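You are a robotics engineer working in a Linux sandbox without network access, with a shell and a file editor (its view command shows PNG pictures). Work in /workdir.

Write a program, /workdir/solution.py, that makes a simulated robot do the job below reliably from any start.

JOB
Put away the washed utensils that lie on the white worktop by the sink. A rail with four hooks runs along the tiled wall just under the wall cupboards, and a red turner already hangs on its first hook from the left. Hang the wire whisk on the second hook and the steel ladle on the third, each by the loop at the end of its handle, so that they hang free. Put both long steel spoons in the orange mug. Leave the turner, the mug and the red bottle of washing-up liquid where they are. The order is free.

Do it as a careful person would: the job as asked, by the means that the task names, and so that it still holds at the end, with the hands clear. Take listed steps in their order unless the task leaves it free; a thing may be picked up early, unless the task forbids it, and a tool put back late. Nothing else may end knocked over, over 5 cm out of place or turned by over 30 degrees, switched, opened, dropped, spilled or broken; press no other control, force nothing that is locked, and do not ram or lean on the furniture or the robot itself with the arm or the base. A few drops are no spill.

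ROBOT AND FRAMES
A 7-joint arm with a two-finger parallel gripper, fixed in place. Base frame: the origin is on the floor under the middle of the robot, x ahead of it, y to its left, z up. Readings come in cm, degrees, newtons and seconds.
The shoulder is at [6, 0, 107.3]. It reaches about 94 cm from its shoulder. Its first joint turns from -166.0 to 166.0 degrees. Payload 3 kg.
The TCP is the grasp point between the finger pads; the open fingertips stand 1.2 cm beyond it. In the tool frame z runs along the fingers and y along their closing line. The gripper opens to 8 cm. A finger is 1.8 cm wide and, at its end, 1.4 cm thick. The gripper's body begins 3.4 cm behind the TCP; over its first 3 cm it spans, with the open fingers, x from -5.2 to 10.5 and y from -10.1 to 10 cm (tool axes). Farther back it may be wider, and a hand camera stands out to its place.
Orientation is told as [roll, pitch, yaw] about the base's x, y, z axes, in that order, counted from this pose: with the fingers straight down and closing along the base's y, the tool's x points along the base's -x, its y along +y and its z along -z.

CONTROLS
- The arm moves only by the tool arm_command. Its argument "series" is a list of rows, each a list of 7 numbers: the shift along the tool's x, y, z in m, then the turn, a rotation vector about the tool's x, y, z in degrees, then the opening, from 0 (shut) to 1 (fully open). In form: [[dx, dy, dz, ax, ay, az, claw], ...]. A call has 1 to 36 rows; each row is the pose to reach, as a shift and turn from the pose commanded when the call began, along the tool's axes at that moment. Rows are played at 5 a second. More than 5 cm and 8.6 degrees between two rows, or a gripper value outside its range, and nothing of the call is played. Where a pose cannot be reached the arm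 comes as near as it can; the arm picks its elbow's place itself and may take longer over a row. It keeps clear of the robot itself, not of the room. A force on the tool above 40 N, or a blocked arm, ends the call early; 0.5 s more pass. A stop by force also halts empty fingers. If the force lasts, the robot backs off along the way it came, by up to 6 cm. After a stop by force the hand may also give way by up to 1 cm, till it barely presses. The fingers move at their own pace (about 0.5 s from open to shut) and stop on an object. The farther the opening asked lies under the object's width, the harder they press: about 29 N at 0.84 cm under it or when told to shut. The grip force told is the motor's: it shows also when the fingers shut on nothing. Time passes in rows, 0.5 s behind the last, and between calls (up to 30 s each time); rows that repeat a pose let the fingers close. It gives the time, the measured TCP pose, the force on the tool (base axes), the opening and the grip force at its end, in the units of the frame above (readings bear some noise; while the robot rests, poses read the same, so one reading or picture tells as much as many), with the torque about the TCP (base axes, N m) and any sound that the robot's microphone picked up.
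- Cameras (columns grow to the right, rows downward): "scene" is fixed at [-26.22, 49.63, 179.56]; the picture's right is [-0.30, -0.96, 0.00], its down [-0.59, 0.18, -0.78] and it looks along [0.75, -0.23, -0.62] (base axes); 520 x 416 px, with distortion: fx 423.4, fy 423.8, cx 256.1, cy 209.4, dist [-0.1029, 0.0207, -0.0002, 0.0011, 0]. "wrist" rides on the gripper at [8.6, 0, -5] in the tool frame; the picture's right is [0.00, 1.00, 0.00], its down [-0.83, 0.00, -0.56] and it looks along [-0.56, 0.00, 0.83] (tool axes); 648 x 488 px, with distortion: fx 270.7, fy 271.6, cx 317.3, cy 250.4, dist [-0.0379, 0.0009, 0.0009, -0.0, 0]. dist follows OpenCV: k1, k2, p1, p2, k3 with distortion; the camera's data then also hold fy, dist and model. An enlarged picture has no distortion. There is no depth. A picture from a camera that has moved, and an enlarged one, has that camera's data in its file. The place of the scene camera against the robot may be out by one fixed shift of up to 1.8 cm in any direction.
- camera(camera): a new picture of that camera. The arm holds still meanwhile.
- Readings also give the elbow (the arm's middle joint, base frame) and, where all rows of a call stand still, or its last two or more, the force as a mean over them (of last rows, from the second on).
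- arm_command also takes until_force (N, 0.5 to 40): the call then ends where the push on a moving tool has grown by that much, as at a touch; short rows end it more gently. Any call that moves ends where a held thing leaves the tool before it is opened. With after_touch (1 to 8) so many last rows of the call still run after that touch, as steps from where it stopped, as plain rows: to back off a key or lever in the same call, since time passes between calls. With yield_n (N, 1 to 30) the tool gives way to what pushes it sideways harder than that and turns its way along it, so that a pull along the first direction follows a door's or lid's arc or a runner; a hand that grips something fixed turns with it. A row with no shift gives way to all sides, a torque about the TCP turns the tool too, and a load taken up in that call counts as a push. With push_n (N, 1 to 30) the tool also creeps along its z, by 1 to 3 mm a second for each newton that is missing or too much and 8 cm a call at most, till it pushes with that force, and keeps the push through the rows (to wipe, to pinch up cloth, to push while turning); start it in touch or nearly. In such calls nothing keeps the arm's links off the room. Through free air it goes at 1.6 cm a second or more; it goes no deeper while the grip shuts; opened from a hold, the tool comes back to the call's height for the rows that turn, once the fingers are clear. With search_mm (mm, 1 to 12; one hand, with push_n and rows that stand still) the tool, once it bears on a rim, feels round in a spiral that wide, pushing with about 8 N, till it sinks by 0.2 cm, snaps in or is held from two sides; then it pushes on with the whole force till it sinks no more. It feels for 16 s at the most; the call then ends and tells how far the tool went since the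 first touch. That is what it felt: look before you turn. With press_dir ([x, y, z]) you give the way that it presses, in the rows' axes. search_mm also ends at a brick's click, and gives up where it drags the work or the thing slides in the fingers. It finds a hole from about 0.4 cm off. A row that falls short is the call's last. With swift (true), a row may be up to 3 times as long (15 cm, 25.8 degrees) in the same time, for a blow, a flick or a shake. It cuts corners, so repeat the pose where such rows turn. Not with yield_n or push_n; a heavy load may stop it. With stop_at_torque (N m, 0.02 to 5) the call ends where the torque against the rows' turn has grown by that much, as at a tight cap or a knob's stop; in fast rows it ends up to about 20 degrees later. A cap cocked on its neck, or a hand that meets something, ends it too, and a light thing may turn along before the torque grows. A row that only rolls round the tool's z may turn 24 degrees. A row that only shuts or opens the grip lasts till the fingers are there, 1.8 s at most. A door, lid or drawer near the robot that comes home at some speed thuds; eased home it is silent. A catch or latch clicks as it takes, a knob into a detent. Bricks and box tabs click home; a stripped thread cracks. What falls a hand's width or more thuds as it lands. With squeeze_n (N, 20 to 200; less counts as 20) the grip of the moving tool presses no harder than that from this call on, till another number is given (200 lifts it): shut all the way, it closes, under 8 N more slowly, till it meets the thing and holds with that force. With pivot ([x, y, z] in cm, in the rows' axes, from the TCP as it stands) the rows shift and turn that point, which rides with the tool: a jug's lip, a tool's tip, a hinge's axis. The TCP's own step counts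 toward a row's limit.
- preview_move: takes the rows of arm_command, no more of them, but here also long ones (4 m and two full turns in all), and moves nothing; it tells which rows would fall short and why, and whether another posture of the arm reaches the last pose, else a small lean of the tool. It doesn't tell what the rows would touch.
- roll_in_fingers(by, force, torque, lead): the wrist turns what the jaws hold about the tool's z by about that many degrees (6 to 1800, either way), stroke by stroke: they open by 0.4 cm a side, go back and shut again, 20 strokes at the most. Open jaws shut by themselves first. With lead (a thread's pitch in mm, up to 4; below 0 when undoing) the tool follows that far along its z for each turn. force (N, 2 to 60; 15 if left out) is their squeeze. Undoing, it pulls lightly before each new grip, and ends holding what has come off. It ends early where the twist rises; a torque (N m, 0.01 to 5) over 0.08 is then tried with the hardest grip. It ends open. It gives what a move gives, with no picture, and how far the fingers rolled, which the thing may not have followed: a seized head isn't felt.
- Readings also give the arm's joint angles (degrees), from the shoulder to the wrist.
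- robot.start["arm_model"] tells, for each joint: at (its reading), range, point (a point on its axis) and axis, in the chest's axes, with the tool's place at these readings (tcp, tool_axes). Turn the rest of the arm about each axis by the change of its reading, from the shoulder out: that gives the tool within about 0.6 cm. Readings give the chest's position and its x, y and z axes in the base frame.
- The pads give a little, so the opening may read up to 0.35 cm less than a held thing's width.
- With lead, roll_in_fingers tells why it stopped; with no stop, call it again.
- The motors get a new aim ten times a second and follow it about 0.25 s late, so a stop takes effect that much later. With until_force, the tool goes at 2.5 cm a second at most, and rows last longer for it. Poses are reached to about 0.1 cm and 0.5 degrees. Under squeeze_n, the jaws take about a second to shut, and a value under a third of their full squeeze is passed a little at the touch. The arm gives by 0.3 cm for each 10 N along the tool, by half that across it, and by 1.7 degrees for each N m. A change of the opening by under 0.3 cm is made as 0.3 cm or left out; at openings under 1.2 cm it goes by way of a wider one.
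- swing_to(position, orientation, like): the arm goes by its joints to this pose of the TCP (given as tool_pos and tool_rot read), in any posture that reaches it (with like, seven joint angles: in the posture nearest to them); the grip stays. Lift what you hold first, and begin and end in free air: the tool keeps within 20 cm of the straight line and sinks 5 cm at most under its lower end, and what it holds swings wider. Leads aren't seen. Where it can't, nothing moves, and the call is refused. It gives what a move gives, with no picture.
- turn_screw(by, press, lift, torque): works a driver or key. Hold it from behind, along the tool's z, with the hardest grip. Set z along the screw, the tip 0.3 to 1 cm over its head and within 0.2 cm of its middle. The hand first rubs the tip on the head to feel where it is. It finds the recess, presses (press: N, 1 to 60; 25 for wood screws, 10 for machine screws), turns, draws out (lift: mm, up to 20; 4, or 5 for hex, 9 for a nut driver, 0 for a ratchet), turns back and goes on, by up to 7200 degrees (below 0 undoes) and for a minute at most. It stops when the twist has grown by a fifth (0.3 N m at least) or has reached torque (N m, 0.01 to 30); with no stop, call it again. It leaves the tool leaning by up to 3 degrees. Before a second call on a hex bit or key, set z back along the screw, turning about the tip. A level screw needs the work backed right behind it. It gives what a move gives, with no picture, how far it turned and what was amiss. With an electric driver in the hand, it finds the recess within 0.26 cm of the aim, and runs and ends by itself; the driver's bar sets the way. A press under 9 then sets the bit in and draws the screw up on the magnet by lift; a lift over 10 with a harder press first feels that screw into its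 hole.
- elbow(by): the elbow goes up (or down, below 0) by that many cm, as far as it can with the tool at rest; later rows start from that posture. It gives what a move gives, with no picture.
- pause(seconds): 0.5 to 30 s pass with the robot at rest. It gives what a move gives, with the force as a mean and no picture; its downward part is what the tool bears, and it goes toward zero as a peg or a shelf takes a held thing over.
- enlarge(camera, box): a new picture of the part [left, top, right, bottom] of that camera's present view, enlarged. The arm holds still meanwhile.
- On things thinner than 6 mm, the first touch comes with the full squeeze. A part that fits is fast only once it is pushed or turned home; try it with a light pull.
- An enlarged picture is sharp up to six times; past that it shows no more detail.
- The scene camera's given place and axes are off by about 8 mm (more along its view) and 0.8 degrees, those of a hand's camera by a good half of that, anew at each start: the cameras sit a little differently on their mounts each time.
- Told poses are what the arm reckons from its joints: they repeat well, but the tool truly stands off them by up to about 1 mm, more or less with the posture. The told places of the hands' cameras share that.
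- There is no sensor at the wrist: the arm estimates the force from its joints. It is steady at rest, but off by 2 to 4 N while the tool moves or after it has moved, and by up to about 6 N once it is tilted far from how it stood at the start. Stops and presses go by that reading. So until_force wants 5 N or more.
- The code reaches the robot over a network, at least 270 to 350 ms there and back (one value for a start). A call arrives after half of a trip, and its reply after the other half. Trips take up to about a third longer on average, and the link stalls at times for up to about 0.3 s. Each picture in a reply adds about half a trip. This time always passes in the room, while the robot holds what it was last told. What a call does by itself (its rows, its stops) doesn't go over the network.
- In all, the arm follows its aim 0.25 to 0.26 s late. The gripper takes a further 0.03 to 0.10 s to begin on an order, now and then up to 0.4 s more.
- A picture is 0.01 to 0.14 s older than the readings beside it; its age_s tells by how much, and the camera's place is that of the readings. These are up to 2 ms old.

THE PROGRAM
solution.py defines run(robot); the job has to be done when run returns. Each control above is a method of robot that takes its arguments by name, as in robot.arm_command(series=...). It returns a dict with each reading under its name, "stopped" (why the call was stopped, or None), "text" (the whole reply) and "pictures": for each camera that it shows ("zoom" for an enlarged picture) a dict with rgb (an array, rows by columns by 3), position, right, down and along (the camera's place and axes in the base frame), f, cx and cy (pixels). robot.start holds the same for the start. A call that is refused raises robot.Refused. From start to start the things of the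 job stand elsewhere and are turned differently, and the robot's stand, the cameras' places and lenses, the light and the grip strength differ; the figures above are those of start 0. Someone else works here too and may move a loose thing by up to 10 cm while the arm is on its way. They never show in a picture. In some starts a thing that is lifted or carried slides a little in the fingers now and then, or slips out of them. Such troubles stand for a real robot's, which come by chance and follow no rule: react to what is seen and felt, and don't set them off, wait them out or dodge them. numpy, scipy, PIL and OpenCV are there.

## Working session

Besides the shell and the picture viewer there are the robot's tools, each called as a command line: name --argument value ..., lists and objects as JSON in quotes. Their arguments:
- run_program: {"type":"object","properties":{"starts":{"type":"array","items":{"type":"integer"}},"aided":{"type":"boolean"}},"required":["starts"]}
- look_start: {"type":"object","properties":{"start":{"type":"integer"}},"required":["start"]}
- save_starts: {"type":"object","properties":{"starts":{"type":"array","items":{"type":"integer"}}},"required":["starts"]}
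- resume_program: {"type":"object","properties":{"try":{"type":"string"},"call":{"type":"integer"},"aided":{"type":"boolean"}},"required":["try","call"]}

Start 0 reads:
time_s: 0.0
tool_pos: [33.2, -4.97, 149.47]
tool_rot: [0.0, 0.0, 0.0]
ft_force: [0.0, 0.0, 0.0]
wrist_torque: [0.0, 0.0, 0.0]
gripper_width: 7.99
grip_force: 0.1
joint angles: [1.6, -24.8, -6.0, 75.2, -3.3, 129.4, -6.0]
elbow: [0.19, -1.0, 139.41]
chest position: [-0.02, 0.01, 107.29]
chest axes: [[1.0, 0.0002, 0.0], [-0.0002, 1.0, 0.0], [0.0, 0.0, 1.0]]
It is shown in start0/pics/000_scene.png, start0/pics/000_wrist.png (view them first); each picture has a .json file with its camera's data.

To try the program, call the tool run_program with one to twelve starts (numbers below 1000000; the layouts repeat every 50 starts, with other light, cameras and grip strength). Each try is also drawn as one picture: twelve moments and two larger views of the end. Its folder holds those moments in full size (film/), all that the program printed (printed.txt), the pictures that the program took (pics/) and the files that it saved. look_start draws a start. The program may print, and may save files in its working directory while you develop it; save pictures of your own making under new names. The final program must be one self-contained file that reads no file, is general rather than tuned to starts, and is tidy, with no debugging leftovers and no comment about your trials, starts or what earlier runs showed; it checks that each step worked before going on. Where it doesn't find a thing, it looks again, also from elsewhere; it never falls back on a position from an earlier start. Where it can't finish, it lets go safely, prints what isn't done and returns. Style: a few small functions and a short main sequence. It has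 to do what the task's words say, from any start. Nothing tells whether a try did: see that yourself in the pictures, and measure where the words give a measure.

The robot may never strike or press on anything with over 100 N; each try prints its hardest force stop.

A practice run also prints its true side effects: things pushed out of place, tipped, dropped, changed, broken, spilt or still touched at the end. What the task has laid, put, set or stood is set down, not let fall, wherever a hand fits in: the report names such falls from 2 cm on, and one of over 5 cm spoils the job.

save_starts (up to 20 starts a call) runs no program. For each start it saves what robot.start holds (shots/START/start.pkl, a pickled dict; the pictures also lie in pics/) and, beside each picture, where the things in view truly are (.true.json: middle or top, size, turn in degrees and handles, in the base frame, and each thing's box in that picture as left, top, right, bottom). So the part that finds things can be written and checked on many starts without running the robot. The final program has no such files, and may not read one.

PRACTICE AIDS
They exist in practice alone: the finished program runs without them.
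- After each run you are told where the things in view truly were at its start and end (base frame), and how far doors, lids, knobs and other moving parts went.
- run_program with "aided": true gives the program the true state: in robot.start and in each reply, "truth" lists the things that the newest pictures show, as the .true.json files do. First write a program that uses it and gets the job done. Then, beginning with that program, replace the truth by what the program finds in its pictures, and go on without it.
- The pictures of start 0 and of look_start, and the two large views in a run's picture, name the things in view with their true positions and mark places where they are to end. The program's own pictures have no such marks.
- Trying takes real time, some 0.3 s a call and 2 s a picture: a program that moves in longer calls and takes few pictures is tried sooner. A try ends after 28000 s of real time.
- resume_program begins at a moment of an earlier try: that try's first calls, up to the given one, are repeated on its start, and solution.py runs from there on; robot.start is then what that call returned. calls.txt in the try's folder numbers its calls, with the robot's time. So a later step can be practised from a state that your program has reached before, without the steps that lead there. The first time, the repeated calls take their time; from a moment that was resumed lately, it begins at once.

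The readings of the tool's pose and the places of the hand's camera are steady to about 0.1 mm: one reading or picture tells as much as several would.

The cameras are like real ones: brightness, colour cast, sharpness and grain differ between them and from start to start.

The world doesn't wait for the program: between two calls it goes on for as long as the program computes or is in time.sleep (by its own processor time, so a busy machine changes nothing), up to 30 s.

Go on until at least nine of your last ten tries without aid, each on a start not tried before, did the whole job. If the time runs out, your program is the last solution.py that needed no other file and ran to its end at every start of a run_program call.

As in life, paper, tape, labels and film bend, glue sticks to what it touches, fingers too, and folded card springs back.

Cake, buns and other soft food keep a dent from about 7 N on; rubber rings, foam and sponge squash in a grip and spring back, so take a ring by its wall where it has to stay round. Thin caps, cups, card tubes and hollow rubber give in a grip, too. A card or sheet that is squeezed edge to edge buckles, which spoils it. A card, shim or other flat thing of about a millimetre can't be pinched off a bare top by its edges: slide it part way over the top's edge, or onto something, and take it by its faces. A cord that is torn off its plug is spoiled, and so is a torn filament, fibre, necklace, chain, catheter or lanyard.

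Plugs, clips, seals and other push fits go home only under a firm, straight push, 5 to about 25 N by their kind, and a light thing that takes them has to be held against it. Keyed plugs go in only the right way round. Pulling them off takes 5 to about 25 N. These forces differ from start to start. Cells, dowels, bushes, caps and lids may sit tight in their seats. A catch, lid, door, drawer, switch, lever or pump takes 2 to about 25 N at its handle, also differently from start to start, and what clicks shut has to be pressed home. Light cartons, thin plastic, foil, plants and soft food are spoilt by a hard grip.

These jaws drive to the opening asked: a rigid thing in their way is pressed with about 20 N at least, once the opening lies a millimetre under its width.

```bash
cd /workdir; ls -laR . | head -50; cat start0/pics/*.json; nproc; free -g
```

```text
.:
total 16
drwxr-xr-x  4 agent agent 4096 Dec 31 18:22 .
drwxr-xr-x 22 root  root  4096 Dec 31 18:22 ..
drwxr-xr-x  2 agent agent 4096 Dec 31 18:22 pics
drwxr-xr-x  3 agent agent 4096 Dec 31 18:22 start0

./pics:
total 8
drwxr-xr-x 2 agent agent 4096 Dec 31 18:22 .
drwxr-xr-x 4 agent agent 4096 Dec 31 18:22 ..

./start0:
total 12
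drwxr-xr-x 3 agent agent 4096 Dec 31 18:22 .
drwxr-xr-x 4 agent agent 4096 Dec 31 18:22 ..
drwxr-xr-x 2 agent agent 4096 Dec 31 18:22 pics

./start0/pics:
total 784
drwxr-xr-x 2 agent agent   4096 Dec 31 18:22 .
drwxr-xr-x 3 agent agent   4096 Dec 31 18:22 ..
-rw-r--r-- 1 agent agent    276 Jan  1  1970 000_scene.json
-rw-r--r-- 1 agent agent 320100 Jan  1  1970 000_scene.png
-rw-r--r-- 1 agent agent    268 Jan  1  1970 000_wrist.json
-rw-r--r-- 1 agent agent 461546 Jan  1  1970 000_wrist.png
{"position": [-26.22, 49.63, 179.56], "right": [-0.2959, -0.9552, 0.0], "down": [-0.592, 0.1834, -0.7848], "along": [0.7497, -0.2323, -0.6197], "f": 423.4, "cx": 256.1, "cy": 209.4, "fy": 423.8, "dist": [-0.1029, 0.0207, -0.0002, 0.0011, 0], "model": "radial", "age_s": 0.028}{"position": [24.68, -5.05, 154.73], "right": [0.0009, 1.0, -0.0016], "down": [0.827, 0.0001, 0.5622], "along": [0.5622, -0.0018, -0.827], "f": 270.7, "cx": 317.3, "cy": 250.4, "fy": 271.6, "dist": [-0.0379, 0.0009, 0.0009, -0.0, 0], "model": "radial", "age_s": 0.025}2
               total        used        free      shared  buff/cache   available
Mem:               3           0           3           0           0           3
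Swap:              0           0           0
```

View /workdir/start0/pics/000_scene.png

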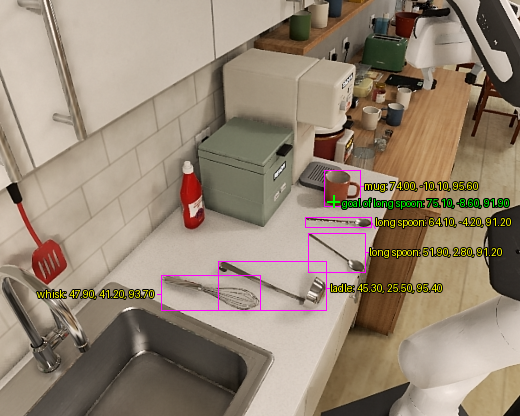

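View /workdir/start0/pics/000_wrist.png

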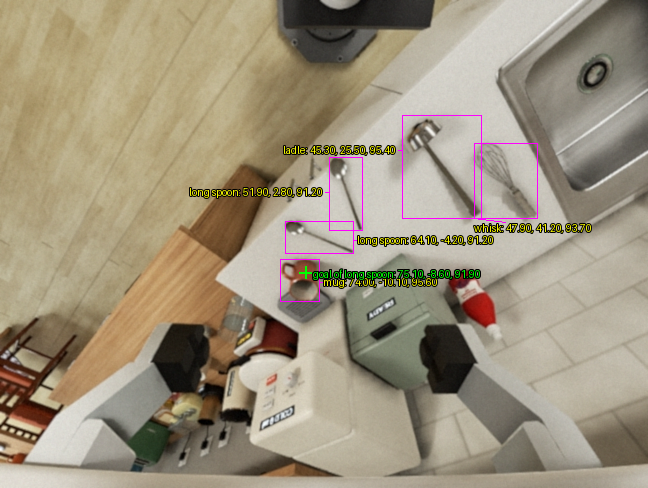

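save_starts --starts '[0,1,2,3,4,5,6,7,8,9,10,11,12,13,14,15,16,17,18,19]'

```text
shots/0: start.pkl, pics/000_scene.true.json, pics/000_wrist.true.json
shots/1: start.pkl, pics/000_scene.true.json, pics/000_wrist.true.json
shots/2: start.pkl, pics/000_scene.true.json, pics/000_wrist.true.json
shots/3: start.pkl, pics/000_scene.true.json, pics/000_wrist.true.json
shots/4: start.pkl, pics/000_scene.true.json, pics/000_wrist.true.json
shots/5: start.pkl, pics/000_scene.true.json, pics/000_wrist.true.json
shots/6: start.pkl, pics/000_scene.true.json, pics/000_wrist.true.json
shots/7: start.pkl, pics/000_scene.true.json, pics/000_wrist.true.json
shots/8: start.pkl, pics/000_scene.true.json, pics/000_wrist.true.json
shots/9: start.pkl, pics/000_scene.true.json, pics/000_wrist.true.json
shots/10: start.pkl, pics/000_scene.true.json, pics/000_wrist.true.json
shots/11: start.pkl, pics/000_scene.true.json, pics/000_wrist.true.json
shots/12: start.pkl, pics/000_scene.true.json, pics/000_wrist.true.json
shots/13: start.pkl, pics/000_scene.true.json, pics/000_wrist.true.json
shots/14: start.pkl, pics/000_scene.true.json, pics/000_wrist.true.json
shots/15: start.pkl, pics/000_scene.true.json, pics/000_wrist.true.json
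shots/16: start.pkl, pics/000_scene.true.json, pics/000_wrist.true.json
shots/17: start.pkl, pics/000_scene.true.json, pics/000_wrist.true.json
shots/18: start.pkl, pics/000_scene.true.json, pics/000_wrist.true.json
shots/19: start.pkl, pics/000_scene.true.json, pics/000_wrist.true.json
```

look_start --start 1

```text
time_s: 0.0
tool_pos: [25.57, 21.79, 149.51]
tool_rot: [0.0, 0.0, 0.0]
ft_force: [0.0, 0.0, 0.0]
wrist_torque: [0.0, 0.0, 0.0]
gripper_width: 8.01
grip_force: 0.0
joint angles: [43.6, -22.2, 2.4, 73.3, 1.2, 128.8, 46.6]
elbow: [2.7, -2.7, 139.71]
chest position: [0.0, -0.01, 107.29]
chest axes: [[1.0, 0.0, 0.0], [0.0, 1.0, 0.0], [0.0, 0.0, 1.0]]
pictures: runs/002_start1/pics/000_scene.png, runs/002_start1/pics/000_wrist.png
```

```bash
cd /workdir; cat shots/0/pics/000_scene.true.json; echo; cat shots/0/pics/000_wrist.true.json; echo; python3 -c "
import pickle
d=pickle.load(open('shots/0/start.pkl','rb'))
for k,v in d.items():
    if k=='pictures':
        for c,p in v.items(): print(c,{a:(b if a!='rgb' else b.shape) for a,b in p.items()})
    else: print(k,v)
"; python3 -V; pip list 2>/dev/null
```

```text
{"time_s": 0.0, "things": [{"name": "long spoon", "centre": [64.1, -4.2, 91.2], "size": [4.0, 20.9, 0.8], "yaw": 153.0, "tilt": 1, "foot_top_z": [90.6, 91.9], "box": [305, 217, 371, 227]}, {"name": "mug", "centre": [74.0, -10.1, 95.6], "size": [11.9, 8.0, 9.2], "yaw": -126.0, "tilt": 0, "foot_top_z": [91.0, 100.2], "handles": [[70.9, -14.3, 96.2]], "box": [324, 170, 360, 206]}, {"name": "whisk", "centre": [47.9, 41.2, 93.7], "size": [28.9, 5.6, 5.3], "yaw": -130.0, "tilt": 0, "foot_top_z": [91.0, 96.3], "handles": [[52.9, 47.5, 92.4]], "box": [161, 275, 260, 310]}, {"name": "ladle", "centre": [45.3, 25.5, 95.4], "size": [30.9, 8.2, 8.7], "yaw": -135.0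, "tilt": 0, "foot_top_z": [91.0, 99.7], "handles": [[49.3, 29.3, 92.7]], "box": [218, 261, 326, 310]}, {"name": "long spoon", "centre": [51.9, 2.8, 91.2], "size": [4.0, 20.9, 0.8], "yaw": 112.0, "tilt": 1, "foot_top_z": [90.6, 91.9], "box": [308, 233, 365, 272]}]}
{"time_s": 0.0, "things": [{"name": "long spoon", "centre": [64.1, -4.2, 91.2], "size": [4.0, 20.9, 0.8], "yaw": 153.0, "tilt": 1, "foot_top_z": [90.6, 91.9], "box": [285, 221, 353, 253]}, {"name": "mug", "centre": [74.0, -10.1, 95.6], "size": [11.9, 8.0, 9.2], "yaw": -126.0, "tilt": 0, "foot_top_z": [91.0, 100.2], "handles": [[70.9, -14.3, 96.2]], "box": [280, 259, 319, 301]}, {"name": "whisk", "centre": [47.9, 41.2, 93.7], "size": [28.9, 5.6, 5.3], "yaw": -130.0, "tilt": 0, "foot_top_z": [91.0, 96.3], "handles": [[52.9, 47.5, 92.4]], "box": [474, 143, 537, 218]}, {"name": "ladle", "centre": [45.3, 25.5, 95.4], "size": [30.9, 8.2, 8.7], "yaw": -135.0, "tilt": 0, "foot_top_z": [91.0, 99.7], "handles": [[49.3, 29.3, 92.7]], "box": [402, 115, 481, 218]}, {"name": "long spoon", "centre": [51.9, 2.8, 91.2], "size": [4.0, 20.9, 0.8], "yaw": 112.0, "tilt": 1, "foot_top_z": [90.6, 91.9], "box": [329, 157, 362, 230]}]}
stopped None
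text time_s: 0.0
tool_pos: [33.2, -4.97, 149.47]
tool_rot: [0.0, 0.0, 0.0]
ft_force: [0.0, 0.0, 0.0]
wrist_torque: [0.0, 0.0, 0.0]
gripper_width: 7.99
grip_force: 0.1
joint angles: [1.6, -24.8, -6.0, 75.2, -3.3, 129.4, -6.0]
elbow: [0.19, -1.0, 139.41]
chest position: [-0.02, 0.01, 107.29]
chest axes: [[1.0, 0.0002, 0.0], [-0.0002, 1.0, 0.0], [0.0, 0.0, 1.0]]
time_s 0.0
tool_pos [33.2, -4.97, 149.47]
tool_rot [0.0, 0.0, 0.0]
ft_force [0.0, 0.0, 0.0]
wrist_torque [0.0, 0.0, 0.0]
gripper_width 7.99
grip_force 0.1
joint angles [1.6, -24.8, -6.0, 75.2, -3.3, 129.4, -6.0]
elbow [0.19, -1.0, 139.41]
chest position [-0.02, 0.01, 107.29]
chest axes [[1.0, 0.0002, 0.0], [-0.0002, 1.0, 0.0], [0.0, 0.0, 1.0]]
scene {'position': array([-26.22,  49.63, 179.56]), 'right': array([-0.2959, -0.9552,  0.    ]), 'down': array([-0.592 ,  0.1834, -0.7848]), 'along': array([ 0.7497, -0.2323, -0.6197]), 'f': 423.4, 'cx': 256.1, 'cy': 209.4, 'fy': 423.8, 'dist': array([-0.1029,  0.0207, -0.0002,  0.0011,  0.    ]), 'model': 'radial', 'age_s': 0.028, 'rgb': (416, 520, 3)}
wrist {'position': array([ 24.68,  -5.05, 154.73]), 'right': array([ 9.0e-04,  1.0e+00, -1.6e-03]), 'down': array([8.270e-01, 1.000e-04, 5.622e-01]), 'along': array([ 0.5622, -0.0018, -0.827 ]), 'f': 270.7, 'cx': 317.3, 'cy': 250.4, 'fy': 271.6, 'dist': array([-0.0379,  0.0009,  0.0009, -0.    ,  0.    ]), 'model': 'radial', 'age_s': 0.025, 'rgb': (488, 648, 3)}
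arm_model {'at': [1.6, -24.82, -6.04, 75.22, -3.3, 129.43, -5.97], 'range': [[-164.0, 164.0], [-99.0, 99.0], [-164.0, 164.0], [6.0, 174.0], [-164.0, 164.0], [-33.0, 179.0], [-209.0, 119.0]], 'point': [[6.0, 0.0, 0.0], [6.0, 0.0, 0.0], [-7.26, -0.37, 28.68], [0.21, -1.03, 32.12], [24.45, -4.04, 62.88], [24.45, -4.04, 62.88], [33.2, -4.96, 52.18]], 'axis': [[0.0, 0.0, 1.0], [-0.0279, 0.9996, 0.0], [-0.4196, -0.0117, 0.9076], [0.0676, 0.9967, 0.0441], [0.7681, -0.0803, 0.6352], [0.1042, 0.9946, -0.0004], [0.0001, -0.0004, -1.0]], 'slides': [False, False, False, False, False, False, False], 'tcp': [33.2, -4.96, 42.18], 'tool_axes': [[-1.0, 0.0002, -0.0001], [0.0002, 1.0, -0.0004], [0.0001, -0.0004, -1.0]]}
Python 3.13.15
```

```bash
cd /workdir; mkdir -p v; python3 -c "
from PIL import Image
import pickle,numpy as np
for cam,(w,h) in (('scene',(520,416)),('wrist',(648,488))):
  for g in range(2):
    im=Image.new('RGB',(w*3,h*3))
    for i in range(9):
        d=pickle.load(open(f'shots/{g*9+i}/start.pkl','rb'))
        im.paste(Image.fromarray(d['pictures'][cam]['rgb']),((i%3)*w,(i//3)*h))
    im.save(f'v/{cam}{g}.png')
"
```

```text
(no output)
```

View /workdir/v/scene0.png

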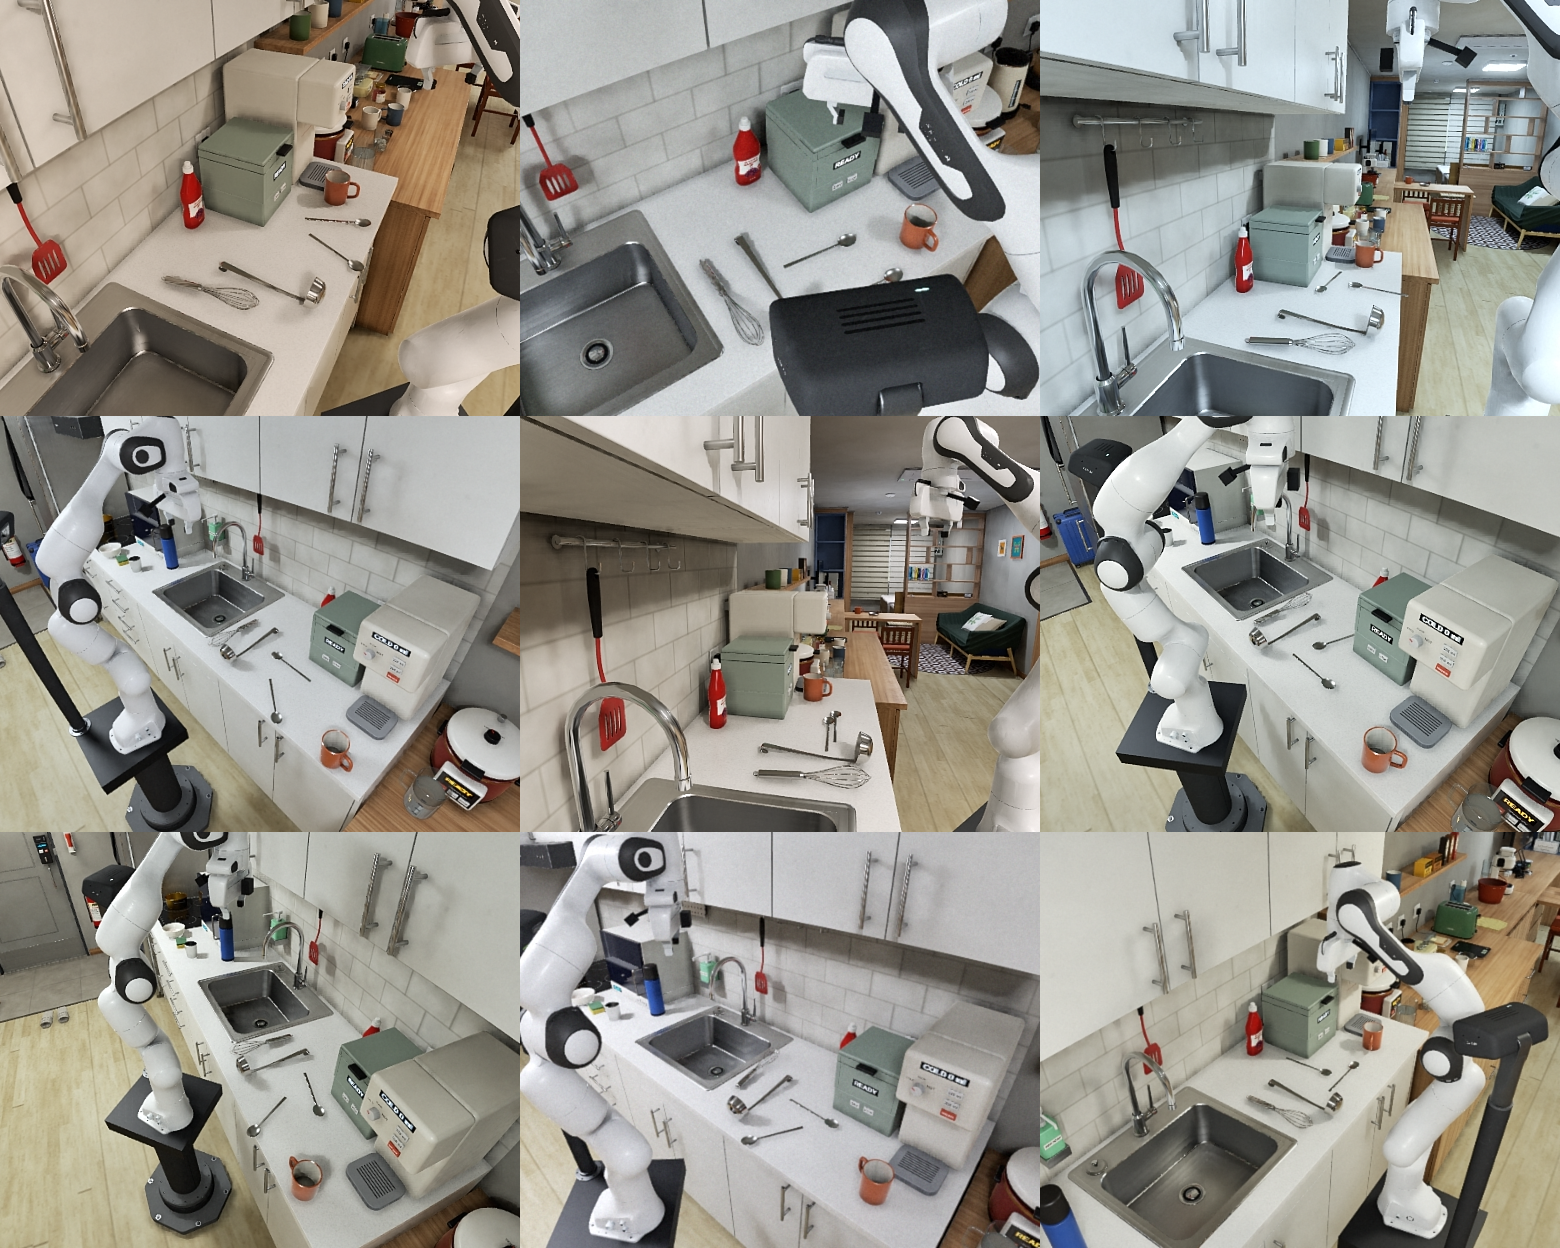

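View /workdir/v/wrist0.png

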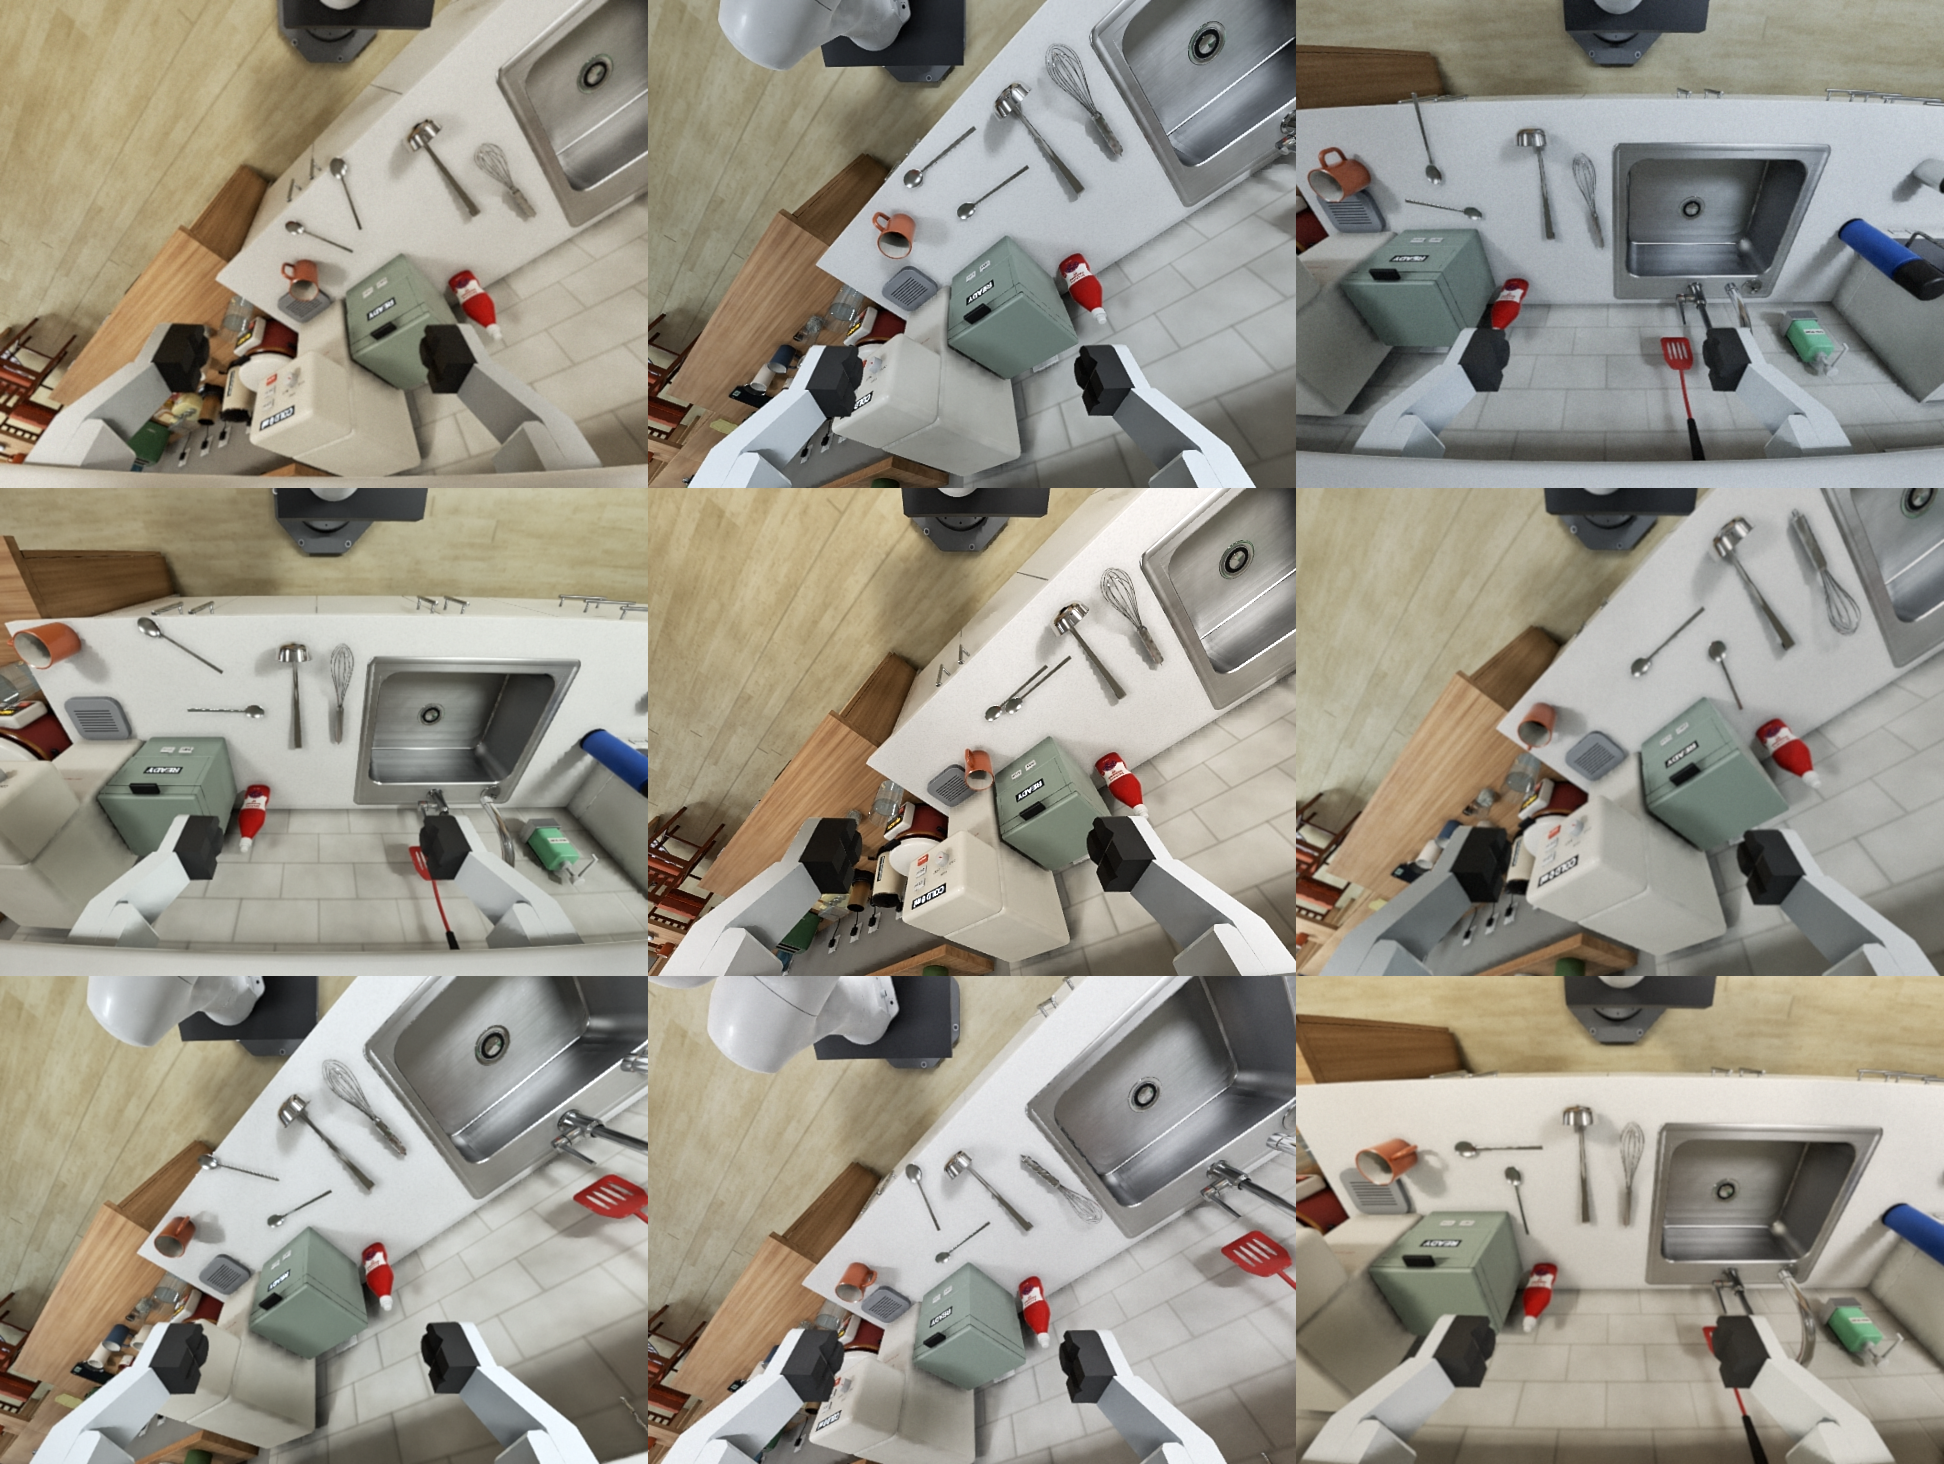

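save_starts --starts '[20,21,22,23,24,25,26,27,28,29,30,31,32,33,34,35,36,37,38,39]'

```text
shots/20: start.pkl, pics/000_scene.true.json, pics/000_wrist.true.json
shots/21: start.pkl, pics/000_scene.true.json, pics/000_wrist.true.json
shots/22: start.pkl, pics/000_scene.true.json, pics/000_wrist.true.json
shots/23: start.pkl, pics/000_scene.true.json, pics/000_wrist.true.json
shots/24: start.pkl, pics/000_scene.true.json, pics/000_wrist.true.json
shots/25: start.pkl, pics/000_scene.true.json, pics/000_wrist.true.json
shots/26: start.pkl, pics/000_scene.true.json, pics/000_wrist.true.json
shots/27: start.pkl, pics/000_scene.true.json, pics/000_wrist.true.json
shots/28: start.pkl, pics/000_scene.true.json, pics/000_wrist.true.json
shots/29: start.pkl, pics/000_scene.true.json, pics/000_wrist.true.json
shots/30: start.pkl, pics/000_scene.true.json, pics/000_wrist.true.json
shots/31: start.pkl, pics/000_scene.true.json, pics/000_wrist.true.json
shots/32: start.pkl, pics/000_scene.true.json, pics/000_wrist.true.json
shots/33: start.pkl, pics/000_scene.true.json, pics/000_wrist.true.json
shots/34: start.pkl, pics/000_scene.true.json, pics/000_wrist.true.json
shots/35: start.pkl, pics/000_scene.true.json, pics/000_wrist.true.json
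shots/36: start.pkl, pics/000_scene.true.json, pics/000_wrist.true.json
shots/37: start.pkl, pics/000_scene.true.json, pics/000_wrist.true.json
shots/38: start.pkl, pics/000_scene.true.json, pics/000_wrist.true.json
shots/39: start.pkl, pics/000_scene.true.json, pics/000_wrist.true.json
```

```bash
cd /workdir; python3 -c "
import json,pickle
for s in range(40):
    d=pickle.load(open(f'shots/{s}/start.pkl','rb'))
    T={}
    for c in ('scene','wrist'):
        for t in json.load(open(f'shots/{s}/pics/000_{c}.true.json'))['things']:
            T[(t['name'],tuple(t['centre']))]=t
    print(s,d['tool_pos'],d['tool_rot'],d['chest position'],d['pictures']['wrist']['f'],d['pictures']['wrist']['rgb'].shape,d['pictures']['scene']['position'])
    if s<14:
      for k in sorted(T):
        t=T[k]; print('    ',t['name'],t['centre'],t['size'],t['yaw'],t['tilt'],t['foot_top_z'],t.get('handles'))
    else: print('   ',[(k[0],T[k]['size']) for k in sorted(T) if k[0]!='long spoon' or True])
"
```

```text
0 [33.2, -4.97, 149.47] [0.0, 0.0, 0.0] [-0.02, 0.01, 107.29] 270.7 (488, 648, 3) [-26.22  49.63 179.56]
     ladle [45.3, 25.5, 95.4] [30.9, 8.2, 8.7] -135.0 0 [91.0, 99.7] [[49.3, 29.3, 92.7]]
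     long spoon [51.9, 2.8, 91.2] [4.0, 20.9, 0.8] 112.0 1 [90.6, 91.9] None
     long spoon [64.1, -4.2, 91.2] [4.0, 20.9, 0.8] 153.0 1 [90.6, 91.9] None
     mug [74.0, -10.1, 95.6] [11.9, 8.0, 9.2] -126.0 0 [91.0, 100.2] [[70.9, -14.3, 96.2]]
     whisk [47.9, 41.2, 93.7] [28.9, 5.6, 5.3] -130.0 0 [91.0, 96.3] [[52.9, 47.5, 92.4]]
1 [25.57, 21.79, 149.51] [0.0, 0.0, 0.0] [0.0, -0.01, 107.29] 270.7 (488, 648, 3) [-33.45  25.03 196.57]
     ladle [31.1, 39.6, 95.4] [30.9, 8.2, 8.7] -135.0 0 [91.0, 99.7] [[35.2, 43.5, 92.7]]
     long spoon [34.2, 15.7, 91.2] [4.0, 20.9, 0.8] -142.0 1 [90.6, 91.9] None
     long spoon [42.6, 28.4, 91.2] [4.0, 20.9, 0.8] -143.0 1 [90.6, 91.9] None
     mug [50.8, 3.8, 95.6] [11.9, 8.0, 9.2] -140.0 0 [91.0, 100.2] [[46.8, 0.4, 96.2]]
     whisk [23.3, 47.4, 93.7] [28.9, 5.6, 5.3] -135.0 0 [91.0, 96.3] [[28.9, 53.2, 92.4]]Traceback (most recent call last):
  File "<string>", line 8, in <module>
    T[(t['name'],tuple(t['centre']))]=t
                       ~^^^^^^^^^^
KeyError: 'centre'
```

```bash
cd /workdir; cat shots/2/pics/000_scene.true.json; echo; python3 -c "
import json,pickle
for s in range(40):
    d=pickle.load(open(f'shots/{s}/start.pkl','rb'))
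    T={}
    for c in ('scene','wrist'):
        for t in json.load(open(f'shots/{s}/pics/000_{c}.true.json'))['things']:
            T[(t['name'],tuple(t.get('centre',[0])))]=t
    print(s,d['tool_pos'],d['tool_rot'],d['chest position'],d['pictures']['wrist']['f'],d['pictures']['wrist']['rgb'].shape,d['pictures']['scene']['position'])
    for k in sorted(T):
        t=T[k]
        if 'centre' not in t: print('    ',t)
        elif 2<=s<8: print('    ',t['name'],t['centre'],t['size'],t['yaw'],t['tilt'],t['foot_top_z'],t.get('handles'))
    if s>=8: print('   ',set((k[0],tuple(T[k].get('size',[]))) for k in sorted(T))-{('ladle',(30.9,8.2,8.7)),('long spoon',(4.0,20.9,0.8)),('mug',(11.9,8.0,9.2)),('whisk',(28.9,5.6,5.3))})
"
```

```text
{"time_s": 0.0, "things": [{"name": "long spoon", "centre": [55.5, -47.6, 91.2], "size": [4.0, 20.9, 0.8], "yaw": -12.0, "tilt": 1, "foot_top_z": [90.6, 91.9], "box": [275, 272, 302, 293]}, {"name": "mug", "centre": [43.5, -67.6, 95.6], "size": [11.9, 8.0, 9.2], "yaw": 171.0, "tilt": 0, "foot_top_z": [91.0, 100.2], "handles": [[38.4, -66.9, 96.2]], "box": [315, 240, 343, 268]}, {"name": "whisk", "centre": [55.0, -7.0, 93.7], "size": [28.9, 5.6, 5.3], "yaw": -172.0, "tilt": 0, "foot_top_z": [91.0, 96.3], "handles": [[62.9, -5.7, 92.4]], "box": [205, 333, 317, 355]}, {"name": "second utensil rail hook", "top": [86.5, 5.0, 142.5], "size": [0.8, 1.5], "yaw": -90.0}, {"name": "ladle", "centre": [50.0, -19.0, 95.4], "size": [30.9, 8.2, 8.7], "yaw": 180.0, "tilt": 0, "foot_top_z": [91.0, 99.7], "handles": [[55.6, -19.2, 92.7]], "box": [237, 305, 345, 337]}, {"name": "third utensil rail hook", "top": [86.5, -5.0, 142.5], "size": [0.8, 1.5], "yaw": -90.0}, {"name": "long spoon", "centre": [38.3, -46.1, 91.2], "size": [4.0, 20.9, 0.8], "yaw": -95.0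, "tilt": 2, "foot_top_z": [90.5, 91.9], "box": [308, 282, 368, 297]}]}
0 [33.2, -4.97, 149.47] [0.0, 0.0, 0.0] [-0.02, 0.01, 107.29] 270.7 (488, 648, 3) [-26.22  49.63 179.56]
1 [25.57, 21.79, 149.51] [0.0, 0.0, 0.0] [0.0, -0.01, 107.29] 270.7 (488, 648, 3) [-33.45  25.03 196.57]
2 [33.57, -1.59, 152.22] [0.0, 0.0, 0.0] [-0.01, -0.01, 107.32] 270.7 (488, 648, 3) [ 34.74  64.07 146.62]
     ladle [50.0, -19.0, 95.4] [30.9, 8.2, 8.7] 180.0 0 [91.0, 99.7] [[55.6, -19.2, 92.7]]
     long spoon [38.3, -46.1, 91.2] [4.0, 20.9, 0.8] -95.0 2 [90.5, 91.9] None
     long spoon [55.5, -47.6, 91.2] [4.0, 20.9, 0.8] -12.0 1 [90.6, 91.9] None
     mug [43.5, -67.6, 95.6] [11.9, 8.0, 9.2] 171.0 0 [91.0, 100.2] [[38.4, -66.9, 96.2]]
     {'name': 'second utensil rail hook', 'top': [86.5, 5.0, 142.5], 'size': [0.8, 1.5], 'yaw': -90.0}
     {'name': 'third utensil rail hook', 'top': [86.5, -5.0, 142.5], 'size': [0.8, 1.5], 'yaw': -90.0}
     whisk [55.0, -7.0, 93.7] [28.9, 5.6, 5.3] -172.0 0 [91.0, 96.3] [[62.9, -5.7, 92.4]]
3 [33.49, -3.48, 149.42] [-0.1, 0.1, 0.0] [0.03, -0.0, 107.29] 270.7 (488, 648, 3) [ -8.78 -86.73 183.39]
     ladle [55.0, -9.0, 95.4] [30.9, 8.2, 8.7] 180.0 0 [91.0, 99.7] [[60.6, -9.1, 92.7]]
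     long spoon [41.9, -35.5, 91.2] [4.0, 20.9, 0.8] 143.0 1 [90.6, 91.9] None
     long spoon [58.7, -28.3, 91.2] [4.0, 20.9, 0.8] -1.0 1 [90.6, 91.9] None
     mug [39.1, -65.3, 95.6] [11.9, 8.0, 9.2] -101.0 0 [91.0, 100.2] [[38.1, -70.5, 96.2]]
     whisk [55.0, 2.0, 93.7] [28.9, 5.6, 5.3] 180.0 0 [91.0, 96.3] [[63.0, 2.2, 92.4]]
4 [33.53, 1.93, 152.07] [0.0, 0.0, -0.1] [0.01, 0.01, 107.32] 270.7 (488, 648, 3) [-19.39  88.07 143.92]
     ladle [45.3, 32.5, 95.4] [30.9, 8.2, 8.7] -135.0 0 [91.0, 99.7] [[49.3, 36.4, 92.7]]
     long spoon [53.4, 20.2, 91.2] [4.0, 20.9, 0.8] -135.0 1 [90.6, 91.9] None
     long spoon [55.7, 14.8, 91.2] [4.0, 20.9, 0.8] -134.0 1 [90.6, 91.9] None
     mug [76.3, 4.7, 95.6] [11.9, 8.0, 9.2] -150.0 0 [91.0, 100.2] [[71.8, 2.1, 96.2]]
     {'name': 'second utensil rail hook', 'top': [54.1, 75.3, 142.5], 'size': [0.8, 1.5], 'yaw': -45.0}
     {'name': 'third utensil rail hook', 'top': [61.2, 68.2, 142.5], 'size': [0.8, 1.5], 'yaw': -45.0}
     whisk [37.5, 40.3, 93.7] [28.9, 5.6, 5.3] -135.0 0 [91.0, 96.3] [[43.0, 46.1, 92.4]]
5 [33.38, 3.81, 149.48] [0.0, 0.0, 0.0] [-0.01, 0.0, 107.31] 270.7 (488, 648, 3) [ 46.98 -68.62 177.93]
     ladle [31.1, 32.5, 95.4] [30.9, 8.2, 8.7] -135.0 0 [91.0, 99.7] [[35.2, 36.4, 92.7]]
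     long spoon [41.7, 14.9, 91.2] [4.0, 20.9, 0.8] -135.0 1 [90.6, 91.9] None
     long spoon [49.8, 31.1, 91.2] [4.0, 20.9, 0.8] 123.0 1 [90.6, 91.9] None
     mug [62.5, -16.5, 95.6] [11.9, 8.0, 9.2] -25.0 0 [91.0, 100.2] [[67.2, -18.7, 96.2]]Traceback (most recent call last):
  File "<string>", line 13, in <module>
    elif 2<=s<8: print('    ',t['name'],t['centre'],t['size'],t['yaw'],t['tilt'],t['foot_top_z'],t.get('handles'))
                                                    ~^^^^^^^^
KeyError: 'size'
```

```bash
cd /workdir; python3 -c "
import json,pickle
for s in range(40):
    d=pickle.load(open(f'shots/{s}/start.pkl','rb'))
    T={}
    for c in ('scene','wrist'):
        for t in json.load(open(f'shots/{s}/pics/000_{c}.true.json'))['things']:
            T[(t['name'],tuple(t.get('centre',[0])))]=t
    out=[]
    for k in sorted(T):
        t=T[k]
        if 'centre' not in t: out.append('%s %s %s'%(t['name'][:3],t['top'],t['yaw']))
        elif 'size' not in t: out.append(str(t))
        else: out.append('%s %s %d'%(t['name'][:2],t['centre'][:2],t['yaw'])+('' if (t['name'],tuple(t['size'])) in {('ladle',(30.9,8.2,8.7)),('long spoon',(4.0,20.9,0.8)),('mug',(11.9,8.0,9.2)),('whisk',(28.9,5.6,5.3))} else str(t['size'])))
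    print(s,d['tool_pos'],'|'.join(out))
"
```

```text
0 [33.2, -4.97, 149.47] la [45.3, 25.5] -135|lo [51.9, 2.8] 112|lo [64.1, -4.2] 153|mu [74.0, -10.1] -126|wh [47.9, 41.2] -130
1 [25.57, 21.79, 149.51] la [31.1, 39.6] -135|lo [34.2, 15.7] -142|lo [42.6, 28.4] -143|mu [50.8, 3.8] -140|wh [23.3, 47.4] -135
2 [33.57, -1.59, 152.22] la [50.0, -19.0] 180|lo [38.3, -46.1] -95|lo [55.5, -47.6] -12|mu [43.5, -67.6] 171|sec [86.5, 5.0, 142.5] -90.0|thi [86.5, -5.0, 142.5] -90.0|wh [55.0, -7.0] -172
3 [33.49, -3.48, 149.42] la [55.0, -9.0] 180|lo [41.9, -35.5] 143|lo [58.7, -28.3] -1|mu [39.1, -65.3] -101|wh [55.0, 2.0] 180
4 [33.53, 1.93, 152.07] la [45.3, 32.5] -135|lo [53.4, 20.2] -135|lo [55.7, 14.8] -134|mu [76.3, 4.7] -150|sec [54.1, 75.3, 142.5] -45.0|thi [61.2, 68.2, 142.5] -45.0|wh [37.5, 40.3] -135
5 [33.38, 3.81, 149.48] la [31.1, 32.5] -135|lo [41.7, 14.9] -135|lo [49.8, 31.1] 123|mu [62.5, -16.5] -25|{'name': 'purifier temperature dial', 'centre': [66.4, -3.6, 122.5], 'handles': [[66.3, -3.7, 122.5]], 'moves': 'turns', 'axis': [0.71, 0.71, 0.0], 'pivot': [67.0, -3.0, 122.5], 'now': -0.0, 'shut_open': [0.0, 120.0], 'box': [270, 331, 288, 349]}|wh [27.6, 45.3] 42
6 [25.77, 21.54, 151.85] la [38.2, 25.5] -135|lo [44.3, 1.6] 163|lo [55.8, 16.3] -150|mu [60.8, -17.2] 142|thi [54.1, 61.2, 142.5] -45.0|wh [30.4, 33.2] -135
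7 [22.77, 24.65, 149.54] la [45.3, 32.5] -135|lo [47.6, 14.7] 107|lo [61.8, 24.1] -138|mu [72.7, -6.7] 109|sec [54.1, 75.3, 142.5] -45.0|thi [61.2, 68.2, 142.5] -45.0|wh [43.8, 49.6] 52
8 [33.52, -2.13, 149.47] la [50.0, -9.0] 180|lo [45.0, -29.0] 180|lo [59.5, -26.6] 91|mu [45.3, -51.6] 112|wh [52.9, 2.0] 178
9 [33.61, 0.4, 149.49] la [30.1, 25.0] -120|lo [38.6, 4.6] 50|lo [54.1, 20.3] 41|mu [54.3, -7.5] -168|{'name': 'purifier temperature dial', 'centre': [66.4, -3.6, 122.5], 'handles': [[66.3, -3.7, 122.5]], 'moves': 'turns', 'axis': [0.71, 0.71, 0.0], 'pivot': [67.0, -3.0, 122.5], 'now': -0.0, 'shut_open': [0.0, 120.0], 'box': [290, 330, 306, 348]}|sec [39.9, 75.3, 142.5] -45.0|thi [47.0, 68.2, 142.5] -45.0|wh [30.6, 47.6] 58
10 [9.3, 32.27, 149.51] la [17.0, 46.7] -135|lo [20.5, 27.0] 30|lo [39.0, 31.1] -123|mu [36.1, 14.2] -147|wh [9.2, 54.4] -135
11 [33.3, -4.53, 149.46] la [47.0, 30.3] -133|lo [56.9, 16.7] -135|lo [70.8, 7.2] 148|mu [73.6, -9.9] 170|sec [57.6, 71.8, 142.5] -45.0|thi [64.7, 64.7, 142.5] -45.0|wh [41.0, 36.8] -135
12 [20.41, 26.63, 149.47] la [45.3, 32.5] -135|lo [53.4, 20.2] -135|lo [55.7, 14.8] -134|mu [66.5, 17.9] -48|sec [54.1, 75.3, 142.5] -45.0|thi [61.2, 68.2, 142.5] -45.0|wh [38.8, 44.6] 50
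13 [33.07, -5.84, 149.44] la [45.3, 25.5] -135|lo [57.9, 6.3] 132|lo [61.4, -0.1] 135|mu [65.9, -12.5] -128|sec [54.1, 68.2, 142.5] -45.0|thi [61.2, 61.2, 142.5] -45.0|wh [37.5, 33.2] -135
14 [26.82, 20.2, 149.51] {'name': 'fourth kitchen wall cupboard cupboard door', 'centre': [41.2, 36.8, 188.1], 'handles': [[47.3, 24.1, 163.0]], 'moves': 'turns', 'axis': [0.0, 0.0, -1.0], 'pivot': [27.9, 48.9, 188.2], 'now': 0.0, 'shut_open': [0.0, 94.0]}|la [24.0, 39.6] -135|lo [30.8, 13.0] -116|lo [46.1, 21.5] -135|mu [54.8, -5.7] -161|wh [24.4, 52.7] -137
15 [21.4, 25.86, 149.5] la [48.7, 37.7] -131|lo [48.9, 10.3] 176|lo [68.2, 16.8] -151|mu [71.9, -9.1] -45|thi [61.2, 68.2, 142.5] -45.0|wh [38.2, 46.7] 47
16 [2.76, 33.44, 149.51] la [38.2, 32.5] -135|lo [46.3, 20.2] -135|lo [48.6, 14.8] -134|mu [59.7, -8.7] -113|wh [30.4, 40.3] -135
17 [30.29, 14.51, 149.49] la [45.3, 25.5] -135|lo [48.8, 5.9] 39|lo [55.8, 7.8] -135|mu [71.7, -6.5] 106|sec [54.1, 68.2, 142.5] -45.0|thi [61.2, 61.2, 142.5] -45.0|wh [45.3, 43.6] -124
18 [19.48, 27.28, 149.52] la [29.0, 55.0] -90|lo [39.1, 50.7] 2|lo [60.6, 50.4] -168|mu [82.3, 41.4] -28|wh [15.1, 64.3] 83
19 [18.6, 27.98, 149.48] la [45.3, 18.4] -135|lo [48.6, -3.5] -132|lo [53.3, 6.1] -135|mu [67.0, -17.3] 118|sec [54.1, 61.2, 142.5] -45.0|{'name': 'third kitchen wall cupboard cupboard door', 'centre': [35.4, 42.6, 188.1], 'handles': [[21.3, 50.1, 163.0]], 'moves': 'turns', 'axis': [0.0, 0.0, 1.0], 'pivot': [48.9, 27.9, 188.2], 'now': 0.0, 'shut_open': [0.0, 94.0]}|thi [61.2, 54.1, 142.5] -45.0|wh [40.6, 32.5] -132
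20 [23.28, -24.29, 149.5] la [50.0, -14.0] 180|lo [39.8, -31.2] -147|lo [53.3, -31.7] 9|mu [49.0, -52.2] -20|wh [50.0, -3.0] 180
21 [28.68, 17.42, 149.49] la [45.3, 25.5] -135|lo [61.6, 3.5] -53|lo [65.4, 29.8] 138|mu [66.2, -11.8] 74|sec [54.1, 68.2, 142.5] -45.0|thi [61.2, 61.2, 142.5] -45.0|wh [37.5, 33.2] -135
22 [19.08, 27.61, 149.52] la [31.1, 32.5] -135|lo [39.2, 20.2] -135|lo [41.6, 14.8] -134|mu [61.7, -10.1] -39|sec [39.9, 75.3, 142.5] -45.0|thi [47.0, 68.2, 142.5] -45.0|wh [30.5, 48.8] 45
23 [28.1, 18.47, 149.5] la [38.2, 25.5] -135|lo [50.8, 22.2] -33|lo [62.4, 8.7] 25|mu [46.8, -3.6] -37|sec [47.0, 68.2, 142.5] -45.0|thi [54.1, 61.2, 142.5] -45.0|wh [30.4, 33.2] -135
24 [56.58, 8.35, 130.66] la [29.0, 55.0] -90|lo [48.8, 42.4] -133|lo [49.7, 58.3] 86|mu [68.7, 58.1] 168|sec [5.0, 91.5, 142.5] 0.0|thi [15.0, 91.5, 142.5] 0.0|wh [20.0, 58.4] 91
25 [27.32, -19.58, 149.5] la [50.0, -9.0] 180|lo [44.8, -29.0] -179|lo [47.0, -23.5] -180|mu [46.5, -51.4] -25|sec [86.5, 15.0, 142.5] -90.0|thi [86.5, 5.0, 142.5] -90.0|wh [50.0, 2.0] 180
26 [-3.31, 33.43, 149.5] la [21.8, 52.0] -89|lo [40.5, 36.3] 93|lo [43.9, 45.0] -90|mu [65.3, 53.1] -35|sec [0.0, 86.5, 142.5] 0.0|thi [10.0, 86.5, 142.5] 0.0|wh [10.6, 52.6] -94
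27 [26.68, 20.39, 149.47] la [52.3, 18.4] -135|lo [61.9, -10.3] 51|lo [63.3, 7.2] 73|mu [79.0, -20.0] -5|sec [61.2, 61.2, 142.5] -45.0|wh [44.5, 26.2] -135
28 [33.59, 0.49, 149.49] la [60.0, -24.0] 180|lo [45.3, -40.2] -176|lo [61.7, -39.7] -34|mu [51.2, -75.0] -5|wh [60.4, -9.4] 179
29 [13.1, 30.91, 149.48] la [45.3, 18.4] -135|lo [55.2, 1.8] -159|lo [64.0, 18.8] 162|mu [63.8, -16.8] -163|wh [37.5, 26.2] -135
30 [32.75, 7.54, 149.47] la [45.3, 18.4] -135|lo [59.6, -8.2] -38|lo [62.1, 17.9] 106|mu [72.7, -19.8] -78|wh [37.5, 26.2] -135
31 [33.49, 2.05, 149.47] la [31.1, 32.5] -135|lo [41.7, 14.9] -135|lo [49.2, 20.3] -122|mu [49.0, -3.6] -157|{'name': 'purifier temperature dial', 'centre': [66.4, -3.6, 122.5], 'handles': [[66.3, -3.7, 122.5]], 'moves': 'turns', 'axis': [0.71, 0.71, 0.0], 'pivot': [67.0, -3.0, 122.5], 'now': -0.0, 'shut_open': [0.0, 120.0], 'box': [280, 327, 296, 346]}|sec [39.9, 75.3, 142.5] -45.0|thi [47.0, 68.2, 142.5] -45.0|wh [21.8, 43.1] -140
32 [27.53, 19.3, 149.5] la [38.2, 25.5] -135|lo [42.9, 5.6] 37|lo [46.3, 13.1] -135|mu [61.2, -15.6] -59|thi [54.1, 61.2, 142.5] -45.0|wh [28.4, 34.0] 31
33 [16.42, 29.31, 149.46] la [45.3, 25.5] -135|lo [52.8, 9.7] 39|lo [55.1, -6.3] 40|mu [75.3, -3.3] 143|wh [41.5, 36.4] 45
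34 [33.57, -0.94, 149.48] la [46.5, 30.6] -147|lo [46.9, 3.4] 35|lo [57.5, 23.6] -56|mu [65.5, -9.7] 177|sec [50.5, 71.8, 142.5] -45.0|thi [57.6, 64.7, 142.5] -45.0|wh [33.9, 36.8] -135
35 [25.39, 22.0, 149.51] la [41.7, 21.9] -135|lo [46.8, -4.2] -134|lo [59.9, 8.7] 44|mu [70.2, -15.1] -3|sec [50.6, 64.7, 142.5] -45.0|thi [57.6, 57.6, 142.5] -45.0|wh [36.6, 31.9] 47
36 [11.93, 31.4, 149.47] la [24.0, 39.6] -135|lo [34.6, 22.0] -135|lo [37.4, 29.9] 33|mu [24.9, 17.6] 128|sec [32.9, 82.4, 142.5] -45.0|thi [39.9, 75.3, 142.5] -45.0|wh [21.4, 51.8] -140
37 [32.09, 9.87, 149.44] la [45.3, 18.4] -135|lo [55.0, -14.2] -131|lo [55.8, 0.8] -135|mu [78.1, -21.2] -34|wh [35.6, 25.4] -129
38 [7.93, 32.6, 149.53] la [31.1, 32.5] -135|lo [36.3, 10.7] -173|lo [45.6, 24.2] -142|mu [55.1, -8.8] -137|sec [39.9, 75.3, 142.5] -45.0|wh [19.4, 36.4] -139
39 [21.31, 25.97, 149.47] la [38.2, 25.5] -135|lo [40.7, 2.0] 23|lo [48.7, 7.8] -135|mu [62.4, -17.5] 131|thi [54.1, 61.2, 142.5] -45.0|wh [32.9, 34.7] 46
```

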